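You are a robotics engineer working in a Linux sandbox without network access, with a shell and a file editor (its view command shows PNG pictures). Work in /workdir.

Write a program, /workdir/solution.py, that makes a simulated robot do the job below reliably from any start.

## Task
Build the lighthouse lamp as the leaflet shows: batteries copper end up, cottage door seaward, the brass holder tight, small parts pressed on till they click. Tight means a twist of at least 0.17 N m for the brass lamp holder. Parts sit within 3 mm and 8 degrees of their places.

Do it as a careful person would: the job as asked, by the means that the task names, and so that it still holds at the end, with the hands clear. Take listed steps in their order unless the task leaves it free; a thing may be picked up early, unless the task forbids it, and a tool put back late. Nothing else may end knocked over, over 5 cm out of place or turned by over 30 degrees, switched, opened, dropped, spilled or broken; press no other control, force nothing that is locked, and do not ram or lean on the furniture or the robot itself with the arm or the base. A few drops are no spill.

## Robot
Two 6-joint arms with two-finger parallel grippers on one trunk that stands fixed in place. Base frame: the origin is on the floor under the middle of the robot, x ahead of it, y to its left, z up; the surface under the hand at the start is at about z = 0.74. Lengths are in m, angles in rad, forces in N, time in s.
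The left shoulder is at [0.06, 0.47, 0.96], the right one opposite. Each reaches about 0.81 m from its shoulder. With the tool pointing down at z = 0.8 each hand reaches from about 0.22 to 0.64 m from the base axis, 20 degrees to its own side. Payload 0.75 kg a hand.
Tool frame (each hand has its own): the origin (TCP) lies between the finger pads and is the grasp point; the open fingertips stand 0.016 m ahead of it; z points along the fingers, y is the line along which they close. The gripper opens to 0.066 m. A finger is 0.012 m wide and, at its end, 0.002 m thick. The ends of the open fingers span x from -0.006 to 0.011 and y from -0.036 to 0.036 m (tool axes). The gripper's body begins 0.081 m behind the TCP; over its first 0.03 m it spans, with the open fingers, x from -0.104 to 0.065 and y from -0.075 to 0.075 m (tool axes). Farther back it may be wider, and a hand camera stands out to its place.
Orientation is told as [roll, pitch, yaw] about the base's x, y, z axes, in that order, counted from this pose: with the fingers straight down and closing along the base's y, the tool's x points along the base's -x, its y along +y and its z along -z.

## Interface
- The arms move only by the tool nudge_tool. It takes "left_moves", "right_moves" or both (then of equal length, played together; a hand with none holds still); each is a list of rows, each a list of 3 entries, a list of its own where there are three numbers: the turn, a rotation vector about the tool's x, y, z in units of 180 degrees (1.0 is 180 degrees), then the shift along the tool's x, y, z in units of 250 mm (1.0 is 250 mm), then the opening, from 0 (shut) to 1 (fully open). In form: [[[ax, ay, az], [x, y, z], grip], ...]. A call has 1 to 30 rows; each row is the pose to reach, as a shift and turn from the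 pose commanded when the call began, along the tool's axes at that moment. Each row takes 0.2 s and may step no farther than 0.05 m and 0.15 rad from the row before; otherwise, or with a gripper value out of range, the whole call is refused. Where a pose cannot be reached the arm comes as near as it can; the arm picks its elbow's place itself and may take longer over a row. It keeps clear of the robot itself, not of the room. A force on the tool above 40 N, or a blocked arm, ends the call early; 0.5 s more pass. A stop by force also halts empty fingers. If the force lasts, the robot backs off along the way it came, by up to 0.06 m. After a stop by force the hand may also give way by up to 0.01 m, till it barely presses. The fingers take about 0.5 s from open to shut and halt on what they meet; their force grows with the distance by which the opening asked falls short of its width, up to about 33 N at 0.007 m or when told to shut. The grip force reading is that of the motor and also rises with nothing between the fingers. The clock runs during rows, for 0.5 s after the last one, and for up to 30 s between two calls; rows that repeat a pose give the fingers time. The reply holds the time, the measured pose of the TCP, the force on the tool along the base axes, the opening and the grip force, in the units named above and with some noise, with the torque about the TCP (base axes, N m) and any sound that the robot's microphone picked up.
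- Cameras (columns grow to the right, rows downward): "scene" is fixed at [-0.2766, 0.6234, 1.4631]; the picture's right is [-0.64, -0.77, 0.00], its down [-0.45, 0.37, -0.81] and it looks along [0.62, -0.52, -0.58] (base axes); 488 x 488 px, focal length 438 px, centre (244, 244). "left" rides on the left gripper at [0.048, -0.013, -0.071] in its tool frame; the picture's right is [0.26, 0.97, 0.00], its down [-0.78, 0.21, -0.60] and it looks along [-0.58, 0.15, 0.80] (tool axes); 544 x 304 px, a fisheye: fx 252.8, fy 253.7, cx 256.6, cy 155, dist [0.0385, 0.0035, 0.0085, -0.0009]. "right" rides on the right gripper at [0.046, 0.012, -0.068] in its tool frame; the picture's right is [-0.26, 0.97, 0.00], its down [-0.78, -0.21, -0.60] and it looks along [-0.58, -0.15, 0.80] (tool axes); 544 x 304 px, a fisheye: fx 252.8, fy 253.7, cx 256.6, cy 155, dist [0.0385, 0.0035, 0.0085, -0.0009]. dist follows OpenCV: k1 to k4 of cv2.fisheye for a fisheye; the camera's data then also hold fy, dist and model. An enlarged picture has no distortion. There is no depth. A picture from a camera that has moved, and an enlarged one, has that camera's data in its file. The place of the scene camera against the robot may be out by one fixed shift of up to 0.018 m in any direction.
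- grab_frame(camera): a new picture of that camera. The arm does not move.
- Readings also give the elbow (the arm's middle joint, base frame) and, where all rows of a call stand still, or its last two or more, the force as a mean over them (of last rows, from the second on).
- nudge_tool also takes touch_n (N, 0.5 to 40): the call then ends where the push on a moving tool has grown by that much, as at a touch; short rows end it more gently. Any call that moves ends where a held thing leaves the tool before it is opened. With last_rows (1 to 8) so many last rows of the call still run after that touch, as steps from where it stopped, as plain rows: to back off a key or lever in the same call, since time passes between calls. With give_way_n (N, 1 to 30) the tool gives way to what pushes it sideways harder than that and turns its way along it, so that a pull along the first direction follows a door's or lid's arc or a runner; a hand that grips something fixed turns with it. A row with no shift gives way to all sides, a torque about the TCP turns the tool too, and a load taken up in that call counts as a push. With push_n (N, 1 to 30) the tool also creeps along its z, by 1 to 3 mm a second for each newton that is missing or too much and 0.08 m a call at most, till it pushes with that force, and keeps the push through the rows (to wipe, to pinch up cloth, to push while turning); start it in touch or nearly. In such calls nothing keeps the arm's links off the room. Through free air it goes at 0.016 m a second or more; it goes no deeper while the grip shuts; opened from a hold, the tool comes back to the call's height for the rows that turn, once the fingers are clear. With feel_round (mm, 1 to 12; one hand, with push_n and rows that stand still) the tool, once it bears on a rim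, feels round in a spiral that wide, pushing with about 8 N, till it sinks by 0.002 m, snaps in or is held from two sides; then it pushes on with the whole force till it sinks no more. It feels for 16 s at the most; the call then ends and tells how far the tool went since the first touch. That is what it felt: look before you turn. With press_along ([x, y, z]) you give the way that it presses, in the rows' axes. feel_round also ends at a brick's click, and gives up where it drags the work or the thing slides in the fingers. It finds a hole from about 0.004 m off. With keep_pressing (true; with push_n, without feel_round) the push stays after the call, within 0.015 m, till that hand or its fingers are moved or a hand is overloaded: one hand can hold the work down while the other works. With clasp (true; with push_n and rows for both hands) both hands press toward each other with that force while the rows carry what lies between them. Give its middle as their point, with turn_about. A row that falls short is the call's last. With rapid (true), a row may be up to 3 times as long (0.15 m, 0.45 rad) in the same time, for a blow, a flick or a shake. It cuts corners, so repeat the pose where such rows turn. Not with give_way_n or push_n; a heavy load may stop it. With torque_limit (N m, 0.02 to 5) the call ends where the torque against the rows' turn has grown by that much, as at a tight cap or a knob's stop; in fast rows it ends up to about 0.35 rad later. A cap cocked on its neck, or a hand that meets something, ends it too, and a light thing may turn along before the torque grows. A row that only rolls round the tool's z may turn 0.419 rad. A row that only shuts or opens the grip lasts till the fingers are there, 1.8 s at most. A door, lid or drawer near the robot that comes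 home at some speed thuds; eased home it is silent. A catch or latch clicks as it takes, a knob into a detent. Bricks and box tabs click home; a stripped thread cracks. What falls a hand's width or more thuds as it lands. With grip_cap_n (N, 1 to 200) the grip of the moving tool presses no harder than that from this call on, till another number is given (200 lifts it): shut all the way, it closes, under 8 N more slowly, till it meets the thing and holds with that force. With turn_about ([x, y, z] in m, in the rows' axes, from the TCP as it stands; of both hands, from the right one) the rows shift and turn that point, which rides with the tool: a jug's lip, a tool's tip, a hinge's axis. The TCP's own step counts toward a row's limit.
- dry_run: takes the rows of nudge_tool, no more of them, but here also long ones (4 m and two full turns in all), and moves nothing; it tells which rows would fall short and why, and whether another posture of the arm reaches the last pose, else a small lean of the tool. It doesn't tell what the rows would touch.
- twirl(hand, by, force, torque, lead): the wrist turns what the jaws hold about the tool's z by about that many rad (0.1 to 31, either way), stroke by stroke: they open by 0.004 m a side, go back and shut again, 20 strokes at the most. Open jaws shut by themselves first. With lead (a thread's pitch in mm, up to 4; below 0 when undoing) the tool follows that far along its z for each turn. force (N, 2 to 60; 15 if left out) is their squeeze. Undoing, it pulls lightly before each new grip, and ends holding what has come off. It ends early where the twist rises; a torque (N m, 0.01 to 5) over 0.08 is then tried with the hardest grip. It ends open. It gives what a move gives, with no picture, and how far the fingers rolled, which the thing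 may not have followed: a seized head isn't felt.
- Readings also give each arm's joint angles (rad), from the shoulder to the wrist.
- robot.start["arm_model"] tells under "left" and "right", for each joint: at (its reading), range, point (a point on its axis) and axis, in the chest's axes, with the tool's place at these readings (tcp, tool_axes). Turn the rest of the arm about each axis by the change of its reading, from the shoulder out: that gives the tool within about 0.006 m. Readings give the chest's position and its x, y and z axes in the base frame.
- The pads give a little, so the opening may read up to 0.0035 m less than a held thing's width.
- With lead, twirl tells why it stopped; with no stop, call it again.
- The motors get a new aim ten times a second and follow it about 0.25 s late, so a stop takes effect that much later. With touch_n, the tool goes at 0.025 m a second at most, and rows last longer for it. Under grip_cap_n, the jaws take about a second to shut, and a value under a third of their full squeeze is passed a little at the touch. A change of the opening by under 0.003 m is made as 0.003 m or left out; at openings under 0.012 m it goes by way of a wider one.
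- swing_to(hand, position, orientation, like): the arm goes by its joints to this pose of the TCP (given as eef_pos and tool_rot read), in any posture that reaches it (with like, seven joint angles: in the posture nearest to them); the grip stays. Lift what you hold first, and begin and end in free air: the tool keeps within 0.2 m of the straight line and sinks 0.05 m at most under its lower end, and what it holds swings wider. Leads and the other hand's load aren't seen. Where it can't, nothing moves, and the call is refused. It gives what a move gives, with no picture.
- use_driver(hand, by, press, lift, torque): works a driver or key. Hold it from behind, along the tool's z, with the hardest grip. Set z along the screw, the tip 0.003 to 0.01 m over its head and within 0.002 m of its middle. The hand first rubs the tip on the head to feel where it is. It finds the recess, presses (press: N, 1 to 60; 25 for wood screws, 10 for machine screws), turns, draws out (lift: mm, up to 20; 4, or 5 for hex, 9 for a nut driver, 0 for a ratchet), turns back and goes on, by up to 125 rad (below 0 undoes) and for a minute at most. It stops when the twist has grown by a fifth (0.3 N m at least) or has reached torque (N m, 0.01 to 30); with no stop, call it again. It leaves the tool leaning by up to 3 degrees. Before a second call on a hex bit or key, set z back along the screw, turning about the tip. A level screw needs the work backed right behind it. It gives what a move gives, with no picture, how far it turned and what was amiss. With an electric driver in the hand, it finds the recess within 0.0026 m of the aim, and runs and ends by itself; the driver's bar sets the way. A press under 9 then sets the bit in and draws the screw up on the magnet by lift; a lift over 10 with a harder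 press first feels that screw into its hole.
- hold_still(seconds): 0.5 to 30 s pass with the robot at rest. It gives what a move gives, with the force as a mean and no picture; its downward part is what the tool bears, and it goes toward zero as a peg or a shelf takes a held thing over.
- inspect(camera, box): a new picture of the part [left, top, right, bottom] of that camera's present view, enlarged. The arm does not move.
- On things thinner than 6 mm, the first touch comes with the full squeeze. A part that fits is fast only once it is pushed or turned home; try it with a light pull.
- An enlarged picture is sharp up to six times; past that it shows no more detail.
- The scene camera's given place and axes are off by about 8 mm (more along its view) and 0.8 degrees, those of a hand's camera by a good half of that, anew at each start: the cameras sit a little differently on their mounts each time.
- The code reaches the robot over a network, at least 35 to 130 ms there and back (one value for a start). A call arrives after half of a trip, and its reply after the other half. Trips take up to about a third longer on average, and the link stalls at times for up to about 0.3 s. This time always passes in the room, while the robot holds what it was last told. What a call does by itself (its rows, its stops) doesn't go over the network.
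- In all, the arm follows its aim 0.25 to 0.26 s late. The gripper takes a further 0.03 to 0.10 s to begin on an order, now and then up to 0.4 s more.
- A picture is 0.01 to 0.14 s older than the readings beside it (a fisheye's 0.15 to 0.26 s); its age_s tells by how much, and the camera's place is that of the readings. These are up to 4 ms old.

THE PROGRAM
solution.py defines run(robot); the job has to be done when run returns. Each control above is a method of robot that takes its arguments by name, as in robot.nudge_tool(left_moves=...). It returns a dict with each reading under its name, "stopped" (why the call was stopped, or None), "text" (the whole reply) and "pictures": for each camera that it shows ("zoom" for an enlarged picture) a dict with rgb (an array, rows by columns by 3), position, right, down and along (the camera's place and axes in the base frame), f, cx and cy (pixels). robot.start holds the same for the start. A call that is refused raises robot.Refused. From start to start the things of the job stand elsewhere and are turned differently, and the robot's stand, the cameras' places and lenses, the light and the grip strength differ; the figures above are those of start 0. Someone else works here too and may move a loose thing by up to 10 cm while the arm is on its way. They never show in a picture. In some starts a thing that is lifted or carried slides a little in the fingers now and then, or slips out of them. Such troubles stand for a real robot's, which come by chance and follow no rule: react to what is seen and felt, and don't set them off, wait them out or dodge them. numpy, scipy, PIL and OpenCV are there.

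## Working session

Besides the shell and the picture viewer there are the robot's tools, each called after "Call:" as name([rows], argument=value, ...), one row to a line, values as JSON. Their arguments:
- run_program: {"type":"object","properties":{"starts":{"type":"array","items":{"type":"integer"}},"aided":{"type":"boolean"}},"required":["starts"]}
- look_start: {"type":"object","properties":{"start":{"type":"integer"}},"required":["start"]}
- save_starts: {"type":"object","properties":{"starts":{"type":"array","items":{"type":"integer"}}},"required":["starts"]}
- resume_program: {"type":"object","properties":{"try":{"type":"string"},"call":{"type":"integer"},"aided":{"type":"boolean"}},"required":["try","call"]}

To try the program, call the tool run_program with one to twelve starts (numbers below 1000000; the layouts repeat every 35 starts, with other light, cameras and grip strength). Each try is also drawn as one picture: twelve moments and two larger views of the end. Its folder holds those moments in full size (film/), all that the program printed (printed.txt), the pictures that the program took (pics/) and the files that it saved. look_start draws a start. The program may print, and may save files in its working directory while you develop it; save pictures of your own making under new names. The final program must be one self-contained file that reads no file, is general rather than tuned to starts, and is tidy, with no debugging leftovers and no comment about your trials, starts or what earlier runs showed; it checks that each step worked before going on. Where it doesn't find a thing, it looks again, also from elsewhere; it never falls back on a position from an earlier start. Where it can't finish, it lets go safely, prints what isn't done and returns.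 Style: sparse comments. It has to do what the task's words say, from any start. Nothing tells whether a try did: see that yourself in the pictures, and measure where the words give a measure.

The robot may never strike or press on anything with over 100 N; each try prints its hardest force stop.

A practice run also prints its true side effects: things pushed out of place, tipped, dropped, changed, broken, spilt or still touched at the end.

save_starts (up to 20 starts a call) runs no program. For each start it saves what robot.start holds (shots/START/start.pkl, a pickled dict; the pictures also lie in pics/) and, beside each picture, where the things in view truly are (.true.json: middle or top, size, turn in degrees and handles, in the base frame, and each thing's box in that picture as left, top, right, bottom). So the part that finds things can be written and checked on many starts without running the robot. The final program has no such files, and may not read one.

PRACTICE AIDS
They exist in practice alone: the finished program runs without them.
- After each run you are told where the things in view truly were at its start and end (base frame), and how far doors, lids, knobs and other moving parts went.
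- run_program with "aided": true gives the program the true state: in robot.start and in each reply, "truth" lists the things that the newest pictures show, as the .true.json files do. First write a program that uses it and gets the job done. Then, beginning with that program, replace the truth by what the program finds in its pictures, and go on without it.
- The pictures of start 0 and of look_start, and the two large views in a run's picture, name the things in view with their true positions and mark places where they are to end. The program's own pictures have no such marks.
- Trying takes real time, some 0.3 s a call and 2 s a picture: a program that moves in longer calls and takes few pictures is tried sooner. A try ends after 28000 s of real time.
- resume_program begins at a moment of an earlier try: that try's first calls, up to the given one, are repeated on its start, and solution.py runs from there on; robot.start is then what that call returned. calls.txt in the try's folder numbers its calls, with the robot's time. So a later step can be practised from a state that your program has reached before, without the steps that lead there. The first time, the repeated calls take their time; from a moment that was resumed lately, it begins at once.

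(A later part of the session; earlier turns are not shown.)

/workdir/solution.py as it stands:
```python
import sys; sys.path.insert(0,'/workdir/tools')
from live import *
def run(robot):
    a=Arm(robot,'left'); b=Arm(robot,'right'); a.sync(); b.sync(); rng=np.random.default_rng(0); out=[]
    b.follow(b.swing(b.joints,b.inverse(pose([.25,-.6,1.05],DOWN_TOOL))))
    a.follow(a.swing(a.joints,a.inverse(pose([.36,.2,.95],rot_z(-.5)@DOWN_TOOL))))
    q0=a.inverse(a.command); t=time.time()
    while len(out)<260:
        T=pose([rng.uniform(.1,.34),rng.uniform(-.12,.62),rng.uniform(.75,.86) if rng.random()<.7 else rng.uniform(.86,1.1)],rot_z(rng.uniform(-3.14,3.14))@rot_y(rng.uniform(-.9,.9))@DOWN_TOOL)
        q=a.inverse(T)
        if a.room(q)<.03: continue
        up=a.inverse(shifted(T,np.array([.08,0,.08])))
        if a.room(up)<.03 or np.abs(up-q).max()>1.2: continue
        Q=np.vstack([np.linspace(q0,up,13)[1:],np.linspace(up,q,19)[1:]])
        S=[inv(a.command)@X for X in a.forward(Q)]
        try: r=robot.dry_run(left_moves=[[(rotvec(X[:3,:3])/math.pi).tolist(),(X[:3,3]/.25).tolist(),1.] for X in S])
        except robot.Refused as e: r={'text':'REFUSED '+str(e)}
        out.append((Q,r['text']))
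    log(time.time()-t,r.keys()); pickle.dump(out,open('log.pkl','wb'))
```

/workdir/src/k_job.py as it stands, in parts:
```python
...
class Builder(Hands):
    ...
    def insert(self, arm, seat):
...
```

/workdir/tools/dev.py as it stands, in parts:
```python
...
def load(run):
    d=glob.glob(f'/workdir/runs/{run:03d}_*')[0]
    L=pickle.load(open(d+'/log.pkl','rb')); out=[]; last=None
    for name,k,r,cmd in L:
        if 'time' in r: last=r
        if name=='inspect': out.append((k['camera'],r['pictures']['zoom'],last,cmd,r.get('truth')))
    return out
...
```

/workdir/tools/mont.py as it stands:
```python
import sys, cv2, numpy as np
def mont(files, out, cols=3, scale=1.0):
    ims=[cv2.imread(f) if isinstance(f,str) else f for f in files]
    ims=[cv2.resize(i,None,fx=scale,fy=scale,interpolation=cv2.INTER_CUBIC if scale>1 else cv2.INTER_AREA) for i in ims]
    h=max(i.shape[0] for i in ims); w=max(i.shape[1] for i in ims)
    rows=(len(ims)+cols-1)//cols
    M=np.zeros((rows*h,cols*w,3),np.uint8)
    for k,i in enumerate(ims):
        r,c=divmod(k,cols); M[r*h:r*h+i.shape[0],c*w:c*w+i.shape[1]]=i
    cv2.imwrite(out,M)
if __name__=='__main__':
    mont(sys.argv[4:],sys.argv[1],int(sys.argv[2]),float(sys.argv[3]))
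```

```bash
cd /workdir && cat src/j_hands.py src/k_job.py; for f in live hooks main show raw sub; do echo "#### $f"; cat tools/$f.py; done; cat exp/sh2.py
```

```text
# ---------------------------------------------------------------- handling parts

def centred(kind, hold):
    """A hold as it is once the fingers have shut on the part."""
    point = apply(hold, kind.grip)
    R = hold[:3, :3]
    R = (turn_onto(R[:, 1], (0, np.sign(R[1, 1]), 0)) if kind.turns else turn_onto(R[:, 2], R[:, 2] * (1, 0, 1))) @ R
    return pose(point * (1, 0, 1) - R @ kind.grip, R)


class Hands(Room):
    def look_at(self, arm, thing, zoom=1.7):
        view = arm.look(thing.middle, max(zoom * thing.mesh.radius, 0.018 * zoom))
        view.blockers += [(mesh, T) for mesh, T in self.solids(thing) if norm(T[:3, 3] - thing.middle) < 0.25]
        return view

    def refit(self, view, thing):
        """Puts a loose thing's pose right from a picture; tells whether it was there."""
        view.weigh_colours()
        found = spot_things(view, [thing.kind])
        found += [Thing(thing.kind, thing.T), Thing(thing.kind, slid(view, thing.mesh, thing.T, 0.012)[0])]
        for other in found:
            fit = Fit(view, thing.mesh, other.T, [0.004, 0.004, 0.0012, 0.01, 0.01, 0.15], (4, 3) if other.quality else (24, 12, 6, 3))
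            share, agreement = judge(view, Thing(thing.kind, fit.T))
            other.T, other.quality = fit.T, fit.score * max(agreement, 0) ** 0.5 * (share > 0.5)
        best = max(found, key=lambda other: other.quality - 0.02 * angle(other.T[:3, 2], thing.T[:3, 2]))
        if best.quality < 0.5:
            return False
        thing.T, thing.quality = alike(thing.kind, best.T, thing.T), best.quality
        return True

    def tell_ends(self, thing):
        """Looks for the cottage's door or the chimney's hole."""
        mark, normal, plain, half_turn = MARKS[thing.kind.name]
        view = self.view_of(thing.middle, 0.17, max(1.7 * thing.mesh.radius, 0.03), thing.T[:3, :3] @ normal)
        if not self.refit(view, thing):
            raise Trouble(f"the {thing.kind.name} is not where it was")
        eye = unit(view.T[:3, 3] - thing.middle)
        T = max(thing.T, thing.T @ half_turn, key=lambda T: eye @ T[:3, :3] @ normal)
        if eye @ T[:3, :3] @ normal < 0.3:
            raise Trouble(f"the {thing.kind.name}'s ends are out of sight")
        tones = view.sample(view.tones, view.pixel(apply(T, [mark, plain]))[None])[0, :, 0]
        thing.T, thing.ends_known = T if tones[0] < 0.8 * tones[1] else T @ half_turn, True
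        return tones

    def pick(self, arm, thing, tool):
        kind, was = thing.kind, thing.T
        arm.opening = gape(kind)
        self.travel(arm, arm.inverse(tool @ BACK_OFF), thing)
        if not self.refit(self.look_at(arm, thing), thing):
            raise Trouble(f"the {kind.name} is not where it was")
        change = gap(thing.T @ pose(kind.grip), was @ pose(kind.grip))
        if norm(change[:3]) > 0.008 or norm(change[3:]) > 0.2:
            raise Trouble(f"the {kind.name} has moved")
        tool = thing.T @ inv(was) @ tool
        arm.line(tool @ pose([0, 0, -0.014]), 0.012)
        arm.line(tool, 0.005)
        arm.settle(tool, 0.001, 2)
        arm.fingers(kind.width - 0.012)
        if abs(arm.width - kind.width + 0.001) > 0.004:
            arm.fingers(gape(kind))
            arm.line(tool @ BACK_OFF)
            raise Trouble(f"the {kind.name} was missed")
        arm.held, arm.hold = thing, centred(kind, inv(arm.tool) @ thing.T)
        self.loose.remove(thing)
        arm.line(shifted(tool, UP * 0.025), 0.008)
        self.check_hold(arm)

    def check_hold(self, arm):
        """Measures how the part sits in the fingers."""
        thing, kind = arm.held, arm.held.kind
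        if arm.width < kind.width - 0.006:
            raise Trouble(f"the {kind.name} has slipped out")
        thing.T = arm.tool @ centred(kind, arm.hold)
        view, axes = self.look_at(arm, thing, 1.4), arm.tool[:3, :3]

        def fit_from(T):
            return Fit(view, thing.mesh, T, [0.002, 0.0005, 0.002, 0.015, 0.04, 0.015], (14, 7, 4, 3), axes=axes)

        fit = fit_from(thing.T)
        if fit.score < 0.72:
            view.weigh_colours()
            grip = thing.T @ pose(kind.grip)
            starts = [slid(view, thing.mesh, moved(grip, np.r_[0, 0, 0, pitch * axes[:, 1]]) @ pose(-kind.grip), 0.012, axes.T[::2])
                      for pitch in np.linspace(-0.6, 0.6, 13)]
            starts = [T for T, _ in sorted(starts, key=lambda start: -start[1])[:4]]
            starts += [shifted(thing.T, UP * up) for up in (-0.003, 0.003, 0.006)]
            fit = max([fit, *map(fit_from, starts)], key=lambda other: other.score + 0.06 * (other is fit))
        if fit.score > 0.45:
            thing.T, arm.hold = fit.T, inv(view.tool) @ fit.T
        return view, fit

    def tool_for(self, arm, T, near):
        return alike(arm.held.kind, T, near @ arm.hold) @ inv(arm.hold)

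    def bring(self, arm, T):
        """Carries the held part to where it is clear above this pose; gives the tool's pose for setting it down."""
        kind = arm.held.kind
        rise = rise_over(self.heights(), kind, T)
        stop = Stop([arm], self.heights(), kind, T, arm.hold[None], slack(kind), rise, False)
        if not np.isfinite(stop.costs[0, 0]):
            raise Trouble(f"the {kind.name} cannot be set down as it is held")
        self.travel(arm, arm.inverse(shifted(stop.tools[0, 0], UP * rise)))
        self.check_hold(arm)
        return self.tool_for(arm, T, stop.tools[0, 0]), rise

    def let_go(self, arm):
        thing, arm.held = arm.held, None
        thing.T = arm.tool @ arm.hold
        arm.fingers(slack(thing.kind))
        return thing

    def put_down(self, arm, T, settled):
        tool, _ = self.bring(arm, T)
        arm.line(shifted(tool, UP * 0.005), 0.006)
        arm.line(shifted(tool, -UP * 0.001), 0.002, learn=False)
        thing = self.let_go(arm)
        thing.T = settled
        self.loose.append(thing)
        arm.line(shifted(tool, UP * 0.025), 0.008)

    def free_spots(self, kind):
        """Some roomy places on the table, spread over the arms' reach."""
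        taken = (self.heights().map > TABLE + 0.002) | ~self.bare
        space = cv2.distanceTransform((~taken).astype(np.uint8), cv2.DIST_L2, 5) * GRID
        spots = []
        for wish in ((0.28, 0), (0.36, -0.1), (0.36, 0.1), (0.36, 0.3), (0.36, -0.3), (0.42, 0.47), (0.42, -0.47)):
            merit = np.minimum(space, 0.075) - 0.3 * np.linalg.norm(FLOOR_PLAN[..., :2] - wish, axis=2) - (space < kind.size[0] + 0.02)
            spot = FLOOR_PLAN.reshape(-1, 3)[merit.argmax()]
            if all(norm(spot - other) > 0.03 for other in spots):
                spots.append(spot)
        return spots


# ---------------------------------------------------------------- the job

def slanted(tool, foot, way, slant, along, up):
    """The tool's pose when the part in it leans toward a level direction about its foot, and is shifted that way and up."""
    return pose(foot + way * along + UP * up, rot(np.cross(UP, way) * slant)) @ shifted(tool, -foot)


def levelled(T, nominal):
    """The nominal pose with the place and the turn about the vertical that T has."""
    return pose([*T[:2, 3], nominal[2, 3]], rot_z(yaw_of(T)))


class Builder(Hands):
    def carrier(self, seat):
        return next((other for other in self.built if other.kind.name == seat.on), None)

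    def goal(self, seat):
        under = self.carrier(seat)
        return self.built[under].T @ inv(under.T) @ seat.T if under else self.base @ seat.T

    def shift_base(self, T):
        change = levelled(T, self.base) @ inv(self.base)
        self.base = change @ self.base
        for thing in self.built.values():
            thing.T = change @ thing.T

    def track_base(self, view, spread, reaches):
        """Fits the base with all that is built on it to a picture."""
        lamp = Mesh.joined([(BASE, np.eye(4))] + [(thing.mesh, inv(self.base) @ thing.T) for thing in self.built.values()])
        view.blockers = view.blockers[:1] + [(thing.mesh, thing.T) for thing in [view.arm.held, *self.loose] if thing]
        fit = Fit(view, lamp, self.base, [spread, spread, 0.0004, 0.002, 0.002, 8 * spread], reaches)
        if fit.score > 0.55 and fit.count > 50:
            self.shift_base(fit.T)
        return fit

    def fetch(self, seat):
        """Gets a part for this seat into a hand that can bring it there."""
        goal = self.goal(seat)
        thing = min((thing for thing in self.loose if thing.kind is seat.kind), key=lambda thing: norm(thing.middle - goal[:3, 3]))
        for _ in range(6):
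            if not thing.ends_known:
                self.tell_ends(thing)
            arm, tool, halt = plan(self.arms, self.heights(thing), thing, goal, lambda: self.free_spots(seat.kind))
            self.pick(arm, thing, tool)
            if halt is None:
                return arm
            self.put_down(arm, halt.T, halt.settled.T)
        raise Trouble(f"the {seat.kind.name} does not come into a good grip")

    def take_aim(self, arm, seat, tool):
        """Measures the held part and what is to carry it in one picture; gives the tool's pose for the seat."""
        view, _ = self.check_hold(arm)
        self.track_base(view, 0.001, (12, 6, 3, 3))
        under = self.carrier(seat)
        if under:
            thing = self.built[under]
            view.blockers += [(other.mesh, other.T) for other in self.built.values() if other is not thing]
            fit = Fit(view, thing.mesh, thing.T, [0.0007, 0.0007, 0.0004, 0.003, 0.003, 0.01], (8, 4, 3))
            if fit.score > 0.55 and fit.count > 40:
                thing.T = levelled(fit.T, thing.T)
        return self.tool_for(arm, self.goal(seat), tool)

    def slides(self, arm, seat, tool):
        """The level directions in which a slanted part may be slid into its fit, the roomiest first."""
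        goal, size = self.goal(seat), seat.kind.size
        ways = rot_z(np.arange(8) * math.pi / 4)[:, 0]
        if seat.kind.turns:
            ways = np.array([goal[:3, :3] @ unit([i / size[0], j / size[1], 0]) for i in (1, -1) for j in (1, -1)])
        tools = np.array([slanted(tool, goal[:3, 3], way, seat.slant, -0.003, seat.entry) for way in ways])
        top = seat.kind.mesh.V[seat.kind.mesh.V[:, 2] > 0.6 * size[2]]
        costs = stance_costs(arm, self.heights(), tools, seat.kind.width, 0.01, False)
        costs += 0.01 / np.maximum(self.heights().clearance(tools, apply(arm.hold, top)), 0.001)
        return ways[np.argsort(costs)[:np.isfinite(costs).sum()]]

    def enter(self, arm, seat, tool, attempt):
        """One try at starting the part into its fit. A slanted part dips its low edge in and is slid up against it."""
        foot = self.goal(seat)[:3, 3]
        ways = self.slides(arm, seat, tool)[:4] if seat.slant else []
        if len(ways):
            way, dip = ways[attempt % len(ways)], abs(seat.slant) * seat.kind.size[0]
            for _ in range(3):
                hover = slanted(tool, foot, way, seat.slant, -0.0025, seat.entry + dip + 0.002)
                arm.line(hover, 0.004)
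                if norm((arm.tool - hover)[:2, 3]) < 0.0012:
                    break
            steps = ((1, -2.5, 1.5), (1, -2.5, 0), (1, -2, -0.5), (1, -1, -0.7), (1, 0, -0.9), (1, 1, -1.1), (1, 2, -1.3), (1, 2.5, -1.6),
                     (1, 2.5, -2), (0.9, 1.5, -2.5), (0.6, 1, -3), (0.3, 0.5, -3.5), (0, 0, -4))
            path = [slanted(tool, foot, way, seat.slant * part, along * MM, seat.entry + up * MM) for part, along, up in steps]
            arm.follow(arm.inverse(np.array(path)), force=1.5)
        else:
            aim = shifted(tool, rot_z(2.4 * attempt)[0] * 0.0005 * math.sqrt(attempt))
            for up in (0.003, 0.0025, 0.002, 0.0015):
                arm.line(shifted(aim, UP * (seat.entry + up)), 0.004)
                if norm((arm.tool - aim)[:2, 3]) < 0.0008:
                    break
            arm.line(shifted(aim, UP * (seat.entry - 0.004)), 0.0015, force=1.5)
        return arm.tool[2, 3] - tool[2, 3] < seat.entry - (0.001 if seat.clicks else 0.0022)

    def push_home(self, arm, seat, tool):
        """Lowers a part that is in its fit and presses it; gives how high it stays."""
        tool = pose([*arm.tool[:2, 3], tool[2, 3]], tool[:3, :3])
        while arm.tool[2, 3] - tool[2, 3] > 0.005:
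            before = arm.tool[2, 3]
            arm.line(shifted(tool, UP * (before - tool[2, 3] - 0.005)), 0.002, force=1.5)
            if before - arm.tool[2, 3] < 0.002:
                break
        for force in (6, 12, 18, 24, 30) if seat.clicks else (4, 8):
            arm.press(shifted(tool, UP * (arm.tool[2, 3] - tool[2, 3])), force)
            if "click" in arm.sounds:
                break
        arm.press(arm.tool, 1)
        self.check_hold(arm)
        return arm.held.T[2, 3] - self.goal(seat)[2, 3]

    def insert(self, arm, seat):
        tool, rise = self.bring(arm, self.goal(seat))
        self.track_base(arm.look(self.base[:3, 3], 1.0), 0.004, (16, 8, 4, 3))
        tool, arm.sounds = self.tool_for(arm, self.goal(seat), tool), []
        if rise > seat.entry + 0.03:
            arm.line(shifted(tool, UP * (rise - 0.006)), 0.006)
        for attempt in range(8):
            arm.line(shifted(tool, UP * (seat.entry + 0.012)), 0.012)
            tool = self.take_aim(arm, seat, tool)
            if self.enter(arm, seat, tool, attempt) and self.push_home(arm, seat, tool) < 0.0025:
                break
        else:
            raise Trouble(f"the {seat.kind.name} does not go in")
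        return self.leave(arm, seat, rise)

    def leave(self, arm, seat, rise):
        tool = arm.tool
        self.built[seat] = thing = self.let_go(arm)
        view = self.look_at(arm, thing)
        fit = Fit(view, thing.mesh, thing.T, [0.002] * 3 + [0.02] * 3, (16, 8, 4, 3))
        thing.T = levelled(alike(thing.kind, fit.T, self.goal(seat)), self.goal(seat))
        arm.line(shifted(tool, UP * rise), 0.015)
        return view, fit
#### live
"""sources as one namespace + logging, for experiments"""
import glob, pickle, sys, time, os, types, functools
for _f in sorted(glob.glob('/workdir/src/*.py')): exec(compile(open(_f).read(),_f,'exec'))
np.set_printoptions(suppress=True,precision=4,linewidth=200)
class Rec:
    """passes calls on and counts them"""
    def __init__(s,robot): s.r=robot; s.start=robot.start; s.Refused=robot.Refused; s.n=0; s.last=robot.start
    def __getattr__(s,n):
        if n.startswith('__'): raise AttributeError(n)
        def f(**k):
            s.n+=1; r=getattr(s.r,n)(**k)
            if 'time' in r:
                s.last=r
                extra=[l for l in r['text'].split('\n') if not l.startswith(('time','left_','right_','chest','left joints','right joints')) and 'joints allow' not in l and not l.startswith('stops so far')]
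                if extra or r['stopped']: log('   REPLY',n,r['stopped'],' | '.join(extra)[:400])
            return r
        return f
REC=[None]; LOG=[None]
def log(*a):
    if LOG[0] is None: LOG[0]=open('log.txt','w',buffering=1)
    print(REC[0].n if REC[0] else 0,*a,file=LOG[0])
def pack(v,**k):
    return dict(png=cv2.imencode('.png',v.rgb)[1],f=v.f,c=v.c,hand=v.arm.hand,width=v.width,read=v.read,T=v.T,**k)
def mm(v,n=1): return np.round(np.asarray(v)*1e3,n).tolist()
MESHES={id(k.mesh):k.name for k in KINDS.values()}; MESHES[id(BASE)]='BASE'; MESHES[id(LEAFLET)]='LEAFLET'
class Saver(pickle.Pickler):
    def persistent_id(s,o):
        if isinstance(o,Rec): return ('robot',)
        if isinstance(o,Kind): return ('kind',o.name)
        if isinstance(o,Seat): return ('seat',SEATS.index(o))
        if isinstance(o,Mesh) and id(o) in MESHES: return ('mesh',MESHES[id(o)])
        if isinstance(o,(Heights,View)): return ('none',)
class Loader(pickle.Unpickler):
    def find_class(s,m,n): return globals()[n] if m=='live' else super().find_class(m,n)
    def persistent_load(s,p):
        return {'robot':lambda:REC[0],'kind':lambda:KINDS[p[1]],'seat':lambda:SEATS[p[1]],'none':lambda:None,'mesh':lambda:KINDS[p[1]].mesh if p[1] in KINDS else globals()[p[1]]}[p[0]]()
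def checkpoint(job,label=''):
    r=job.arms[0].call('hold_still',seconds=.5); os.makedirs('ck',exist_ok=True); c,job.cached=job.cached,None
    with open(f"ck/{r['time']:.1f}_{r['left_eef_pos'][0]:.3f}_{r['right_eef_pos'][0]:.3f}.pkl",'wb') as f: Saver(f).dump((job,REC[0].n))
    job.cached=c; log('CHECKPOINT',label,'t',r['time'])
def restore(start):
    fs=glob.glob('/workdir/runs/*/ck/*.pkl')
    def d(f):
        t,a,b=map(float,os.path.basename(f)[:-4].split('_')); return (round(abs(t-start['time'])/2+abs(a-start['left_eef_pos'][0])*300+abs(b-start['right_eef_pos'][0])*300,1),-os.path.getmtime(f))
    f=min(fs,key=d); job,n=Loader(open(f,'rb')).load(); REC[0].n=n; log('RESTORED',f,d(f)[0]); return job
def keep(view,tag,things=(),**k):
    os.makedirs('views',exist_ok=True)
    pickle.dump(pack(view,tag=tag,tool=view.tool,things=[(MESHES[id(m)],T) for m,T in things],blockers=[(MESHES[id(m)],T) for m,T in view.blockers if id(m) in MESHES],wood=view.arm.wood,**k),open(f"views/{REC[0].n:04d}_{tag.replace(' ','')}.pkl",'wb'))
def watch(cls,name,after=None,before=None):
    f=getattr(cls,name)
    @functools.wraps(f)
    def g(*a,**k):
        pre=before(*a,**k) if before else None
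        try: r=f(*a,**k)
        except Trouble as e: log('  TROUBLE in',name,':',e); raise
        if after: after(r,pre,*a,**k)
        return r
    setattr(cls,name,g)
if os.path.exists('/workdir/tools/hooks.py'): exec(compile(open('/workdir/tools/hooks.py').read(),'hooks.py','exec'))
#### hooks
def _dev(A,B,R=np.eye(3)):
    g=gap(A,B); return f"{mm(R.T@g[:3])} {np.degrees(R.T@g[3:]).round(1).tolist()}"
def _lean(T): return round(math.degrees(math.atan2(-T[2,0],-T[2,2])))
_plan=plan
def plan(arms,heights,thing,*a,**k):
    t=time.time(); r=_plan(arms,heights,thing,*a,**k)
    log('PLAN',thing.kind.name,mm(thing.middle,0),round(math.degrees(thing.tilt)),r[0].hand,'lean',_lean(r[1]),'halt',None if r[2] is None else (mm(r[2].T[:2,3],0),round(math.degrees(angle(r[2].T[:3,2],UP)))),f'{time.time()-t:.1f}s'); return r
def _refit(r,pre,s,v,th): log('  refit',th.kind.name,r,round(th.quality,2),_dev(th.T,pre)); keep(v,'refit '+th.kind.name,[(th.mesh,th.T)])
watch(Hands,'refit',_refit,lambda s,v,th:th.T)
def _hold(r,pre,s,a):
    v,f=r; log('  hold',round(f.score,2),f.count,'w',mm(a.width),_dev(a.hold@pose(a.held.kind.grip),pre@pose(a.held.kind.grip)),'at',mm(apply(a.hold,a.held.kind.grip)),'lean',_lean(v.tool)); keep(v,'hold '+a.held.kind.name,[(a.held.mesh,f.T)],prior=v.tool@pre,base=s.base)
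watch(Hands,'check_hold',_hold,lambda s,a:a.hold)
def _line(r,pre,a,T,*x,**k):
    if a.held: log('    line z',mm(T[2,3]-TABLE),'err',_dev(a.tool@a.hold,T@a.hold),a.force.round().tolist())
watch(Arm,'line',_line)
watch(Arm,'press',lambda r,pre,a,T,f,*x,**k:log('    press',f,*x,'z',mm(T[2,3]-TABLE),'err',_dev(a.tool,T),a.force.round().tolist(),'w',mm(a.width)))
def _ins(r,pre,s,a,seat):
    v,f=r; th=s.built[seat]; log('  SEATED',seat.kind.name,round(f.score,2),_dev(f.T,alike(th.kind,s.base@seat.T,f.T)),a.sounds); keep(v,'seated '+th.kind.name,[(th.mesh,f.T)],base=s.base)
watch(Builder,'leave',lambda r,pre,s,a,seat,rise:_ins(r,pre,s,a,seat))
def _track(r,pre,s,v,*a): log('  base',round(r.score,2),r.count,_dev(r.T,pre)); a[0]>.002 and keep(v,'site',[(BASE,s.base)]+[(t.mesh,t.T) for t in s.built.values()],base=s.base)
watch(Builder,'track_base',_track,lambda s,*a:s.base)
watch(Builder,'enter',lambda r,pre,s,a,seat,tool,k:log('  ENTER',k,r,_dev(a.tool@a.hold,tool@a.hold),a.force.round().tolist()))
watch(Builder,'push_home',lambda r,pre,s,a,seat,tool:log('  HOME',mm(r),a.sounds))
watch(Hands,'tell_ends',lambda r,pre,s,th:log('  ends',r))
def _stock(s,views):
    for k,v in enumerate(views): keep(v,f'survey{k:02d}',base=s.base)
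watch(Room,'take_stock',before=_stock)
def _send(r,pre,a,*x,**k):
    with open('moves.pkl','ab') as f: pickle.dump((REC[0].n,a.hand,a.inverse(a.command),a.joints-a.offsets,pre,a.way.copy(),bool(a.held),a.force),f)
watch(Arm,'send',_send,lambda a,*x,**k:a.joints-a.offsets)
#### main
import sys; sys.path.insert(0,'/workdir/tools')
from live import *
import traceback
def run(robot):
    REC[0]=rb=Rec(robot); t=time.time()
    try:
        if robot.start['time']>1: job=restore(robot.start)
        else:
            job=Builder(rb); job.survey()
            log('base',mm(job.base[:2,3]),yaw_of(job.base),[mm(a.offsets) for a in job.arms],time.time()-t)
            log(' '.join(f"{th.kind.name}:{th.quality:.2f}" for th in job.loose),[(MESHES[id(m)],mm(T[:2,3],0),round(yaw_of(T),2)) for m,T in job.fixed])
            cv2.imwrite('map.png',np.dstack([np.clip((job.heights().map-TABLE)*3000,0,255)]*2+[job.bare*90]).astype(np.uint8).transpose(1,0,2)[::-1,::-1])
            checkpoint(job)
        for seat in SEATS[:14]:
            if seat not in job.built: job.insert(job.fetch(seat),seat); checkpoint(job)
    except Exception: log(traceback.format_exc()[-900:])
#### show
"""show.py run pattern... : montage of kept views with their outlines"""
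import sys; sys.path.insert(0,'/workdir/tools')
from dev import *
def mesh_of(n): return KINDS[n].mesh if n in KINDS else globals()[n]
def load_view(f):
    p=pickle.load(open(f,'rb')); v=View(dict(rgb=cv2.imdecode(p['png'],1),f=p['f'],cx=p['c'][0]+.5,cy=p['c'][1]+.5),p['T'])
    v.__dict__.update({k:p[k] for k in p if k not in('png','c','blockers')}); v.blockers=[(finger_mesh(v.width),v.tool)]+[(mesh_of(n),T) for n,T in p['blockers']]
    v.arm=Dummy(None); v.arm.wood=p['wood']; v.name=f.split('/')[-1][:-4]; return v
def files(run,*pats): return sorted({f for p in pats for f in glob.glob(f'/workdir/runs/{run}*/views/*{p}*')})
if __name__=='__main__':
    fs=files(*sys.argv[1:]); ims=[]; cols=2 if len(fs)<=4 else 3 if len(fs)<=6 else 4 if len(fs)<=12 else 6; size=min(544,1500//cols)
    for f in fs[:30]:
        v=load_view(f); im=draw(v,[(mesh_of(n),T) for n,T in v.things],1); k=size/max(im.shape); im=cv2.resize(im,None,fx=k,fy=k,interpolation=cv2.INTER_AREA)
        cv2.putText(im,v.name,(3,12),0,.42,(0,255,0),1); ims.append(im)
    mont(ims,'/workdir/v/g.png',cols)
#### raw
"""raw.py run pattern... : the kept views without outlines, brightened"""
import sys; sys.path.insert(0,'/workdir/tools')
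from show import *
fs=files(*sys.argv[1:]); ims=[]; cols=2 if len(fs)<=4 else 3 if len(fs)<=6 else 4; cols=5 if len(fs)>12 else cols; size=1500//cols
for f in fs[:25]:
    v=load_view(f); im=(255*(v.rgb[...,::-1]/255)**.7).astype(np.uint8)
    if v.things:
        n,T=v.things[0]; u=v.pixel(apply(T,mesh_of(n).V)); c=(u.min(0)+u.max(0))/2; h=np.ptp(u,axis=0).max()*.62
        im=cv2.warpAffine(im,np.c_[np.eye(2),h-c]*size/2/h,(size,size),flags=cv2.INTER_CUBIC)
    cv2.putText(im,v.name,(3,12),0,.42,(0,255,0),1); ims.append(im)
mont(ims,'/workdir/v/g.png',cols)
#### sub
def sub(f,*pairs):
    f='/workdir/src/'+f if '/' not in f else f; s=open(f).read()
    for a,b in zip(pairs[::2],pairs[1::2]):
        if isinstance(a,tuple):
            i=s.index(a[0]); j=s.index(a[1],i+1) if a[1] else len(s); s=s[:i]+b+s[j:]
        else:
            assert s.count(a)==1,(f,a,s.count(a)); s=s.replace(a,b)
    open(f,'w').write(s)
import sys; sys.path.insert(0,'/workdir/tools')
from show import *
def fit(name,build,p,fixed=(),skip=(),run='024',pat=None,reaches=(16,10,6,4,3,3),ims=None):
    V=[load_view(f) for f in files(run,pat or 'shape'+name.replace(' ',''))]; V=[v for v in V if v.name[:4] not in skip]
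    T=V[0].things[0][1]; free=[k for k in p if k not in fixed]
    p,Ts=shape_fit(build,p,free,V,[T]*len(V),(.003,.003,.002,.02,.02,.1),reaches,groups=[0]*len(V),verbose=False)
    T=Ts[0]; p,Ts=shape_fit(build,p,free,V,[T]*len(V),(.0003,)*3+(.003,)*3,(6,4,3,3))
    m=build(p).done(); print(name,'low',((apply(T,m.V)[:,2].min()-TABLE)*1e3).round(2),'tilt',np.degrees(angle(T[:3,2],UP)).round(1),[round(Fit(v,m,t,[.001]*3+[.01]*3,(3,)).score,2) for v,t in zip(V,Ts)])
    if ims is not None: ims+=[cv2.resize(draw(v,[(m,t)],1,crop=10),(300,300),interpolation=cv2.INTER_AREA) for v,t in zip(V,Ts)]
def boat(p):
    def plan(z,k):
        h=[(p['a'],p['e']),(p['c'],p['b']),(0,p['w']),(-p['c'],p['b']),(-p['a'],p['e'])]; h=h+[(-x,-y) for x,y in h]
        return np.array([[x*k,y*k,z] for x,y in h])*MM
    m=Mesh().loft([plan(0,0),plan(0,p['k']/10),plan(p['h'],1),plan(p['h'],0)],'blue')
    return m.block([0,0,p['h']-.1,p['l'],p['m'],p['h']-.1,p['l'],p['m'],p['t'],0,0,p['t']],'white')
L=lambda prof,pa: Mesh().lathe(prof,pa,n=32)
if __name__=='__main__':
    ims=[]
    fit('boat',boat,dict(a=31,e=1,c=15.5,b=9.3,w=11,k=10,h=14,l=9,m=6.3,t=22),ims=ims)
    fit('finial',lambda p:L([0,9,p['h'],9,p['h'],p['cz'],p['c'],0,p['r'],0,p['r'],p['z1'],p['r2'],p['z2'],p['r3'],p['z3'],0,p['z3']],'brass'),dict(h=3.3,cz=1.2,c=4.5,r=7,z1=11,r2=5,z2=16,r3=1.5,z3=20),skip=('0117',),ims=ims)
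    fit('bulb',lambda p:L([0,0,p['c'],0,p['s'],p['cz'],p['s'],p['z0'],p['r'],p['z0'],p['r'],p['z1'],p['r'],p['z2'],p['r3'],p['z3'],p['r4'],p['z4'],0,p['z4']],['white']*5+['cream']*4),dict(c=3.2,s=4,cz=.8,z0=8,r=8,z1=17,z2=24,r3=5.5,z3=28.5,r4=1,z4=30),ims=ims)
    fit('chimney',lambda p:L([0,0,p['r'],0,p['r'],p['z'],0,p['z']],'copper'),dict(r=7,z=18.4),ims=ims)
    mont(ims,'/workdir/v/a.png',5)
```

```bash
cd /workdir && sed -i "s/    a=Arm(robot,'left'); b=Arm(robot,'right');/    REC[0]=rb=Rec(robot); a=Arm(rb,'left'); b=Arm(rb,'right');/" solution.py && cat solution.py | head -5; ls runs; cat tools/dev.py | head -60
```

```text
import sys; sys.path.insert(0,'/workdir/tools')
from live import *
def run(robot):
    REC[0]=rb=Rec(robot); a=Arm(rb,'left'); b=Arm(rb,'right'); a.sync(); b.sync(); rng=np.random.default_rng(0); out=[]
    b.follow(b.swing(b.joints,b.inverse(pose([.25,-.6,1.05],DOWN_TOOL))))
003_start1
004_start1
005_start1
006_start1
007_start1
008_start1
009_start1
009_start2
010_start0
011_start1
011_start2
011_start3
011_start4
011_start5
011_start6
011_start7
011_start8
012_start5
013_start5
014_start5
015_start5
016_start5
017_start5
018_start5
019_start5
020_start5
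021_start5
022_start5
023_start5
024_start5
025_start5
"""loads the sources as one namespace, plus drawing helpers"""
import glob, pickle, sys
for _f in sorted(glob.glob('/workdir/src/*.py')): exec(compile(open(_f).read(),_f,'exec'))
from mont import mont
np.set_printoptions(suppress=True,precision=4,linewidth=160)
def draw(view,things,scale=2,col=(0,255,255),crop=None):
    im=cv2.resize(view.rgb[...,::-1],None,fx=scale,fy=scale,interpolation=cv2.INTER_CUBIC)
    U=[]
    for mesh,T in things:
        P,_,w=view.outline(mesh,T,1500); u=(view.pixel(apply(T,P))+.5)*scale-.5; U.append(u)
        for a,k in zip(u,w): cv2.circle(im,tuple(int(v*16) for v in a),10,col if k==1 else (255,0,255),-1,cv2.LINE_AA,4)
    if crop is not None:
        U=np.vstack(U); a=np.maximum(U.min(0)-crop,0).astype(int); b=(U.max(0)+crop).astype(int); im=im[a[1]:b[1],a[0]:b[0]]
    return im
def load(run):
    d=glob.glob(f'/workdir/runs/{run:03d}_*')[0]
    L=pickle.load(open(d+'/log.pkl','rb')); out=[]; last=None
    for name,k,r,cmd in L:
        if 'time' in r: last=r
        if name=='inspect': out.append((k['camera'],r['pictures']['zoom'],last,cmd,r.get('truth')))
    return out
def rect(view,T,x0,x1,y0,y1,z,res=0.0003):
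    xs=np.arange(x1,x0,-res); ys=np.arange(y1,y0,-res)
    P=np.stack(np.broadcast_arrays(xs[:,None],ys[None,:],z),-1); u=view.pixel(apply(T,P)).astype(np.float32)
    return cv2.remap(view.rgb,u[...,0],u[...,1],cv2.INTER_CUBIC)
def shape_fit(build,p,free,views,Ts,spread=(.03,)*3+(.1,)*3,reaches=(6,4,3,3),T0=None,verbose=True,groups=None,psig=5.0):
    """joint fit of shape parameters (mm) and one pose for each view (or group); build(p) gives a mesh that is not done()"""
    from scipy.spatial import cKDTree
    p=dict(p); Ts=list(Ts); T0=list(Ts) if T0 is None else T0; p0=dict(p)
    raw=lambda m: np.vstack([m.V,m.lines[:,0],m.lines[:,1]])
    groups=list(range(len(views))) if groups is None else groups
    for reach in reaches:
        m=build(p); V=raw(m); dV=np.stack([(raw(build({**p,k:p[k]+.01}))-V)/.01 for k in free],-1); tree=cKDTree(V); m.done(getattr(m,'crease',0.6))
        data=[]
        for v,T in zip(views,Ts):
            A,B,wt=m.edges(apply(inv(T),v.T[:3,3]))
            L=np.minimum(np.linalg.norm(v.pixel(apply(T,A))-v.pixel(apply(T,B)),axis=1),1500); ends=np.cumsum(L)
            at=np.arange(1,ends[-1],2.5); k=np.searchsorted(ends,at); fr=((ends[k]-at)/L[k])[:,None]
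            P=B[k]+(A[k]-B[k])*fr; keep=np.flatnonzero(v.inside(v.pixel(apply(T,P))))
            keep=keep[~v.hidden(apply(T,P[keep]),[(m,T)]+v.blockers)]; k,fr,P=k[keep],fr[keep],P[keep]
            if len(P)<8: data.append(None); continue
            dP=dV[tree.query(B[k])[1]]*(1-fr[...,None])+dV[tree.query(A[k])[1]]*fr[...,None]
            W=apply(T,P); u=v.pixel(W); t=v.pixel(apply(T,P+(B-A)[k]*1e-3))-u; n=t[:,::-1]*(1,-1)/np.linalg.norm(t,axis=1)[:,None]
            off,hei=v.find_edges(u,n,reach); c=apply(inv(v.T),W)
            g=(np.c_[n,-np.sum(n*c[:,:2],axis=1)/c[:,2]]*(v.f/c[:,2:]))@v.T[:3,:3].T
            data.append((np.c_[g,np.cross(W-T[:3,3],g)],np.einsum('ni,nik->nk',g@T[:3,:3],dP),off,np.clip(hei/.04-.4,0,1)*np.sqrt(hei/np.maximum(hei.max(1),1e-6)[:,None]),wt[k]))
        G=sorted(set(groups)); nf=len(free); x=np.zeros(nf+6*len(G)); Pr=np.diag(1/np.square(spread))
        for sig in np.maximum(reach*np.array([.6,.45,.33,.25,.2,.2]),.7):
            H=np.zeros((len(x),len(x))); b=np.zeros(len(x)); H[:nf,:nf]+=np.eye(nf)/psig**2; b[:nf]-=np.array([p[k]-p0[k] for k in free])/psig**2; rs=[]
            for gi,gname in enumerate(G):
                i=groups.index(gname); s=slice(nf+6*gi,nf+6*gi+6); H[s,s]+=Pr; b[s]-=Pr@gap(Ts[i],T0[i])
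            for d,gname in zip(data,groups):
                if d is None: continue
                gi=G.index(gname); idx=np.r_[np.arange(nf),nf+6*gi+np.arange(6)]; J=np.c_[d[1],d[0]]
                like=d[3]*np.exp(-.5*((d[2]-(J@x[idx])[:,None])/sig)**2); tot=like.sum(1); aim=(like*d[2]).sum(1)/np.maximum(tot,1e-9)
                w=d[4]*tot/(tot+.15)/sig**2; H[np.ix_(idx,idx)]+=(J.T*w)@J; b[idx]+=(J.T*w)@aim; rs.append(np.sqrt(w@(aim-J@x[idx])**2/max(w.sum(),1e-9)))
            x=np.linalg.solve(H,b)
        for k,dx in zip(free,x): p[k]+=dx
        Ts=[moved(T,x[nf+6*G.index(g):][:6]) for T,g in zip(Ts,groups)]
    if verbose:
```

Call:
run_program(starts=[5], aided=true)

```text
start 5: the program ran to its end; ended at 31 s after 264 calls; force stops 0; side effects: none; picture: runs/026_start5/film.png
truly, at the start (base frame, m): tower ring middle [0.578, 0.216, 0.754], turned -131.0 degrees; tower ring middle [0.378, 0.156, 0.754], turned -157.0 degrees; tower ring middle [0.583, 0.453, 0.754], turned 66.0 degrees; tower ring middle [0.587, 0.07, 0.754], turned 157.0 degrees; tower ring middle [0.41, 0.391, 0.754], turned -137.0 degrees; night light battery middle [0.609, -0.176, 0.765], turned 6.0 degrees; night light battery middle [0.624, -0.037, 0.765], turned -112.0 degrees; night light battery middle [0.491, -0.137, 0.765], turned 5.0 degrees; lighthouse gallery middle [0.419, 0.28, 0.749], turned -107.0 degrees; lantern glass middle [0.577, 0.358, 0.767], turned 84.0 degrees; lantern dome middle [0.279, 0.259, 0.759], turned -160.0 degrees; toy cottage middle [0.312, -0.139, 0.769], turned 87.0 degrees; cottage roof middle [0.534, -0.438, 0.758], turned 163.0 degrees; brass lamp holder middle [0.356, -0.051, 0.751], turned 97.0 degrees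; night light bulb middle [0.578, -0.062, 0.748], turned 15.0 degrees; brass finial middle [0.25, 0.052, 0.747], turned 131.0 degrees
truly, at the end (base frame, m): tower ring middle [0.578, 0.216, 0.754], turned -131.0 degrees; tower ring middle [0.378, 0.156, 0.754], turned -157.0 degrees; tower ring middle [0.583, 0.453, 0.754], turned 66.0 degrees; tower ring middle [0.587, 0.07, 0.754], turned 157.0 degrees; tower ring middle [0.41, 0.391, 0.754], turned -137.0 degrees; night light battery middle [0.624, -0.037, 0.765], turned -112.0 degrees; night light battery middle [0.491, -0.137, 0.765], turned 5.0 degrees; lighthouse gallery middle [0.419, 0.28, 0.749], turned -107.0 degrees; lantern glass middle [0.577, 0.358, 0.767], turned 84.0 degrees; lantern dome middle [0.279, 0.259, 0.759], turned -160.0 degrees; toy cottage middle [0.312, -0.139, 0.769], turned 87.0 degrees; cottage roof middle [0.534, -0.438, 0.758], turned 163.0 degrees; brass lamp holder middle [0.356, -0.051, 0.751], turned 97.0 degrees; night light bulb middle [0.578, -0.062, 0.748], turned 15.0 degrees; brass finial middle [0.25, 0.052, 0.747], turned 131.0 degrees; toy buoy middle [0.44, -0.16, 0.748], turned 1.0 degrees
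```

```bash
cd /workdir && cat > exp/ko.py <<'E'
import sys; sys.path.insert(0,'/workdir/tools')
from dev import *
import re, collections
out=pickle.load(open('runs/026_start5/log.pkl','rb'))
c=collections.Counter(re.sub(r'[-\d.]+','#',t)[:260] for _,t in out)
for k,v in c.most_common(12): print(v,k)
print([t for _,t in out if 'body' in t][:3])
E
python3 exp/ko.py; sed -n 60,100p tools/dev.py
```

```text
164 every row is in reach
8 left hand would fall short: row #, #, #, #, #, #, # (row #: the arm would meet the robot's body; short by # m and # rad; no clear posture reaches the last pose from here)
7 left hand would fall short: row #, #, #, #, # (row #: the arm would meet the robot's body; short by # m and # rad; no clear posture reaches the last pose from here)
7 left hand would fall short: row #, #, #, #, #, #, #, #, #, #, #, #, #, #, #, #, #, #, # (row #: joint # at its end (# is at the shoulder); short by # m and # rad; another posture of the arm reaches the last pose)
7 left hand would fall short: row #, #, #, #, #, # (row #: the arm would meet the robot's body; short by # m and # rad; no clear posture reaches the last pose from here)
6 left hand would fall short: row #, #, # (row #: the arm would meet the robot's body; short by # m and # rad; no clear posture reaches the last pose from here)
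5 left hand would fall short: row #, #, #, #, #, #, #, #, #, # (row #: the arm would meet the robot's body; short by # m and # rad; no clear posture reaches the last pose from here)
4 left hand would fall short: row #, #, #, #, #, #, #, #, #, #, #, # (row #: the arm would meet the robot's body; short by # m and # rad; no clear posture reaches the last pose from here)
4 left hand would fall short: row #, # (row #: the arm would meet the robot's body; short by # m and # rad; no clear posture reaches the last pose from here; it does with the tool turned by [#, #, #] rad about the base axes)
4 left hand would fall short: row #, #, #, #, #, #, #, # (row #: the arm would meet the robot's body; short by # m and # rad; no clear posture reaches the last pose from here)
4 left hand would fall short: row # (row #: the arm would meet the robot's body; short by # m and # rad; no clear posture reaches the last pose from here; it does with the tool turned by [#, #, #] rad about the base axes)
3 left hand would fall short: row #, #, #, #, #, #, #, #, #, #, # (row #: the arm would meet the robot's body; short by # m and # rad; no clear posture reaches the last pose from here)
["left hand would fall short: row 19, 20, 21, 22, 23, 24, 25, 26, 27, 28, 29, 30 (row 19: the arm would meet the robot's body; short by 0.009 m and 0.0 rad; no clear posture reaches the last pose from here)", "left hand would fall short: row 28, 29, 30 (row 28: the arm would meet the robot's body; short by 0.009 m and 0.017 rad; no clear posture reaches the last pose from here)", "left hand would fall short: row 26, 27, 28, 29, 30 (row 26: the arm would meet the robot's body; short by 0.005 m and 0.0 rad; no clear posture reaches the last pose from here)"]
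    if verbose:
        sd=np.sqrt(np.diag(np.linalg.inv(H)))
        print('rms',round(np.mean(rs),3),' '.join(f'{k}={p[k]:.2f}'+(f'(±{s:.1f})' if s>.15 else '') for k,s in zip(free,sd)))
    return p,Ts
def tool_of(r,h):
    import xlib
    return pose(r[h+'_eef_pos'],xlib.rpy2R(r[h+'_tool_rot']))
def line_fit(lines,x0,sd,views,reaches=(25,12,6,4,3)):
    """lines(x) -> for each view (camera pose, points, directions); fits x to the edges"""
    x=np.array(x0,float); sd=np.array(sd,float)
    def px(x):
        out=[]
        for v,(T,P,Dr) in zip(views,lines(x)):
            v.T=T; u=v.pixel(P); out.append((u,v.pixel(P+Dr*1e-4)-u))
        return out
    for reach in reaches:
        U=px(x); N=[t[:,::-1]*(1,-1)/np.linalg.norm(t,axis=1)[:,None] for u,t in U]
        J=np.stack([np.concatenate([np.sum((a[0]-b[0])*n,1) for a,b,n in zip(px(x+np.eye(len(x))[k]*sd[k]*1e-3),U,N)])/1e-3 for k in range(len(x))],1)
        E=[v.find_edges(u,n,reach) for v,(u,t),n in zip(views,U,N)]
        off=np.vstack([e[0] for e in E]); hei=np.vstack([e[1]*v.inside(u)[:,None] for e,v,(u,t) in zip(E,views,U)])
        tr=np.clip(hei/.1-.4,0,1)*(hei/np.maximum(hei.max(1),1e-6)[:,None]); s=np.zeros(len(x))
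        for sig in np.maximum(reach*np.array([.6,.45,.33,.25,.2,.2]),.7):
            like=tr*np.exp(-.5*((off-(J@s)[:,None])/sig)**2); tot=like.sum(1); aim=(like*off).sum(1)/np.maximum(tot,1e-9); w=tot/(tot+.15)/sig**2
            H=(J.T*w)@J+np.eye(len(x)); s=np.linalg.solve(H,(J.T*w)@aim-(x-x0)/sd)
        x=x+s*sd
    px(x); print('rms',np.sqrt(w@(aim-J@s)**2/w.sum()).round(2),'in',(tot>.3).mean().round(2))
    return x,np.sqrt(np.diag(np.linalg.inv(H)))*sd
class Dummy:
    def __init__(s,start): s.start=start
def load_survey(d):
    S=pickle.load(open(d+'/survey.pkl','rb')); n=int(d.split('start')[-1].split('_')[0])
    st=dict(S['start']); st['pictures']=pickle.load(open(f'/workdir/shots/{n%35}/start.pkl','rb'))['pictures']
    arms={h:Arm(Dummy(st),h) for h in ('left','right')}
    for h,a in arms.items(): a.told_mount=a.mount=S['mount'][h]
    return arms,[unpack(p,arms) for p in S['views']],st
def unpack(p,arms):
    v=View(dict(rgb=cv2.imdecode(p['png'],1),f=p['f'],cx=p['c'][0]+.5,cy=p['c'][1]+.5),p['T'])
    v.arm,v.width,v.read,v.tag=arms[p['hand']],p['width'],p['read'],p.get('tag')
    return v.arm.aim(v)
```

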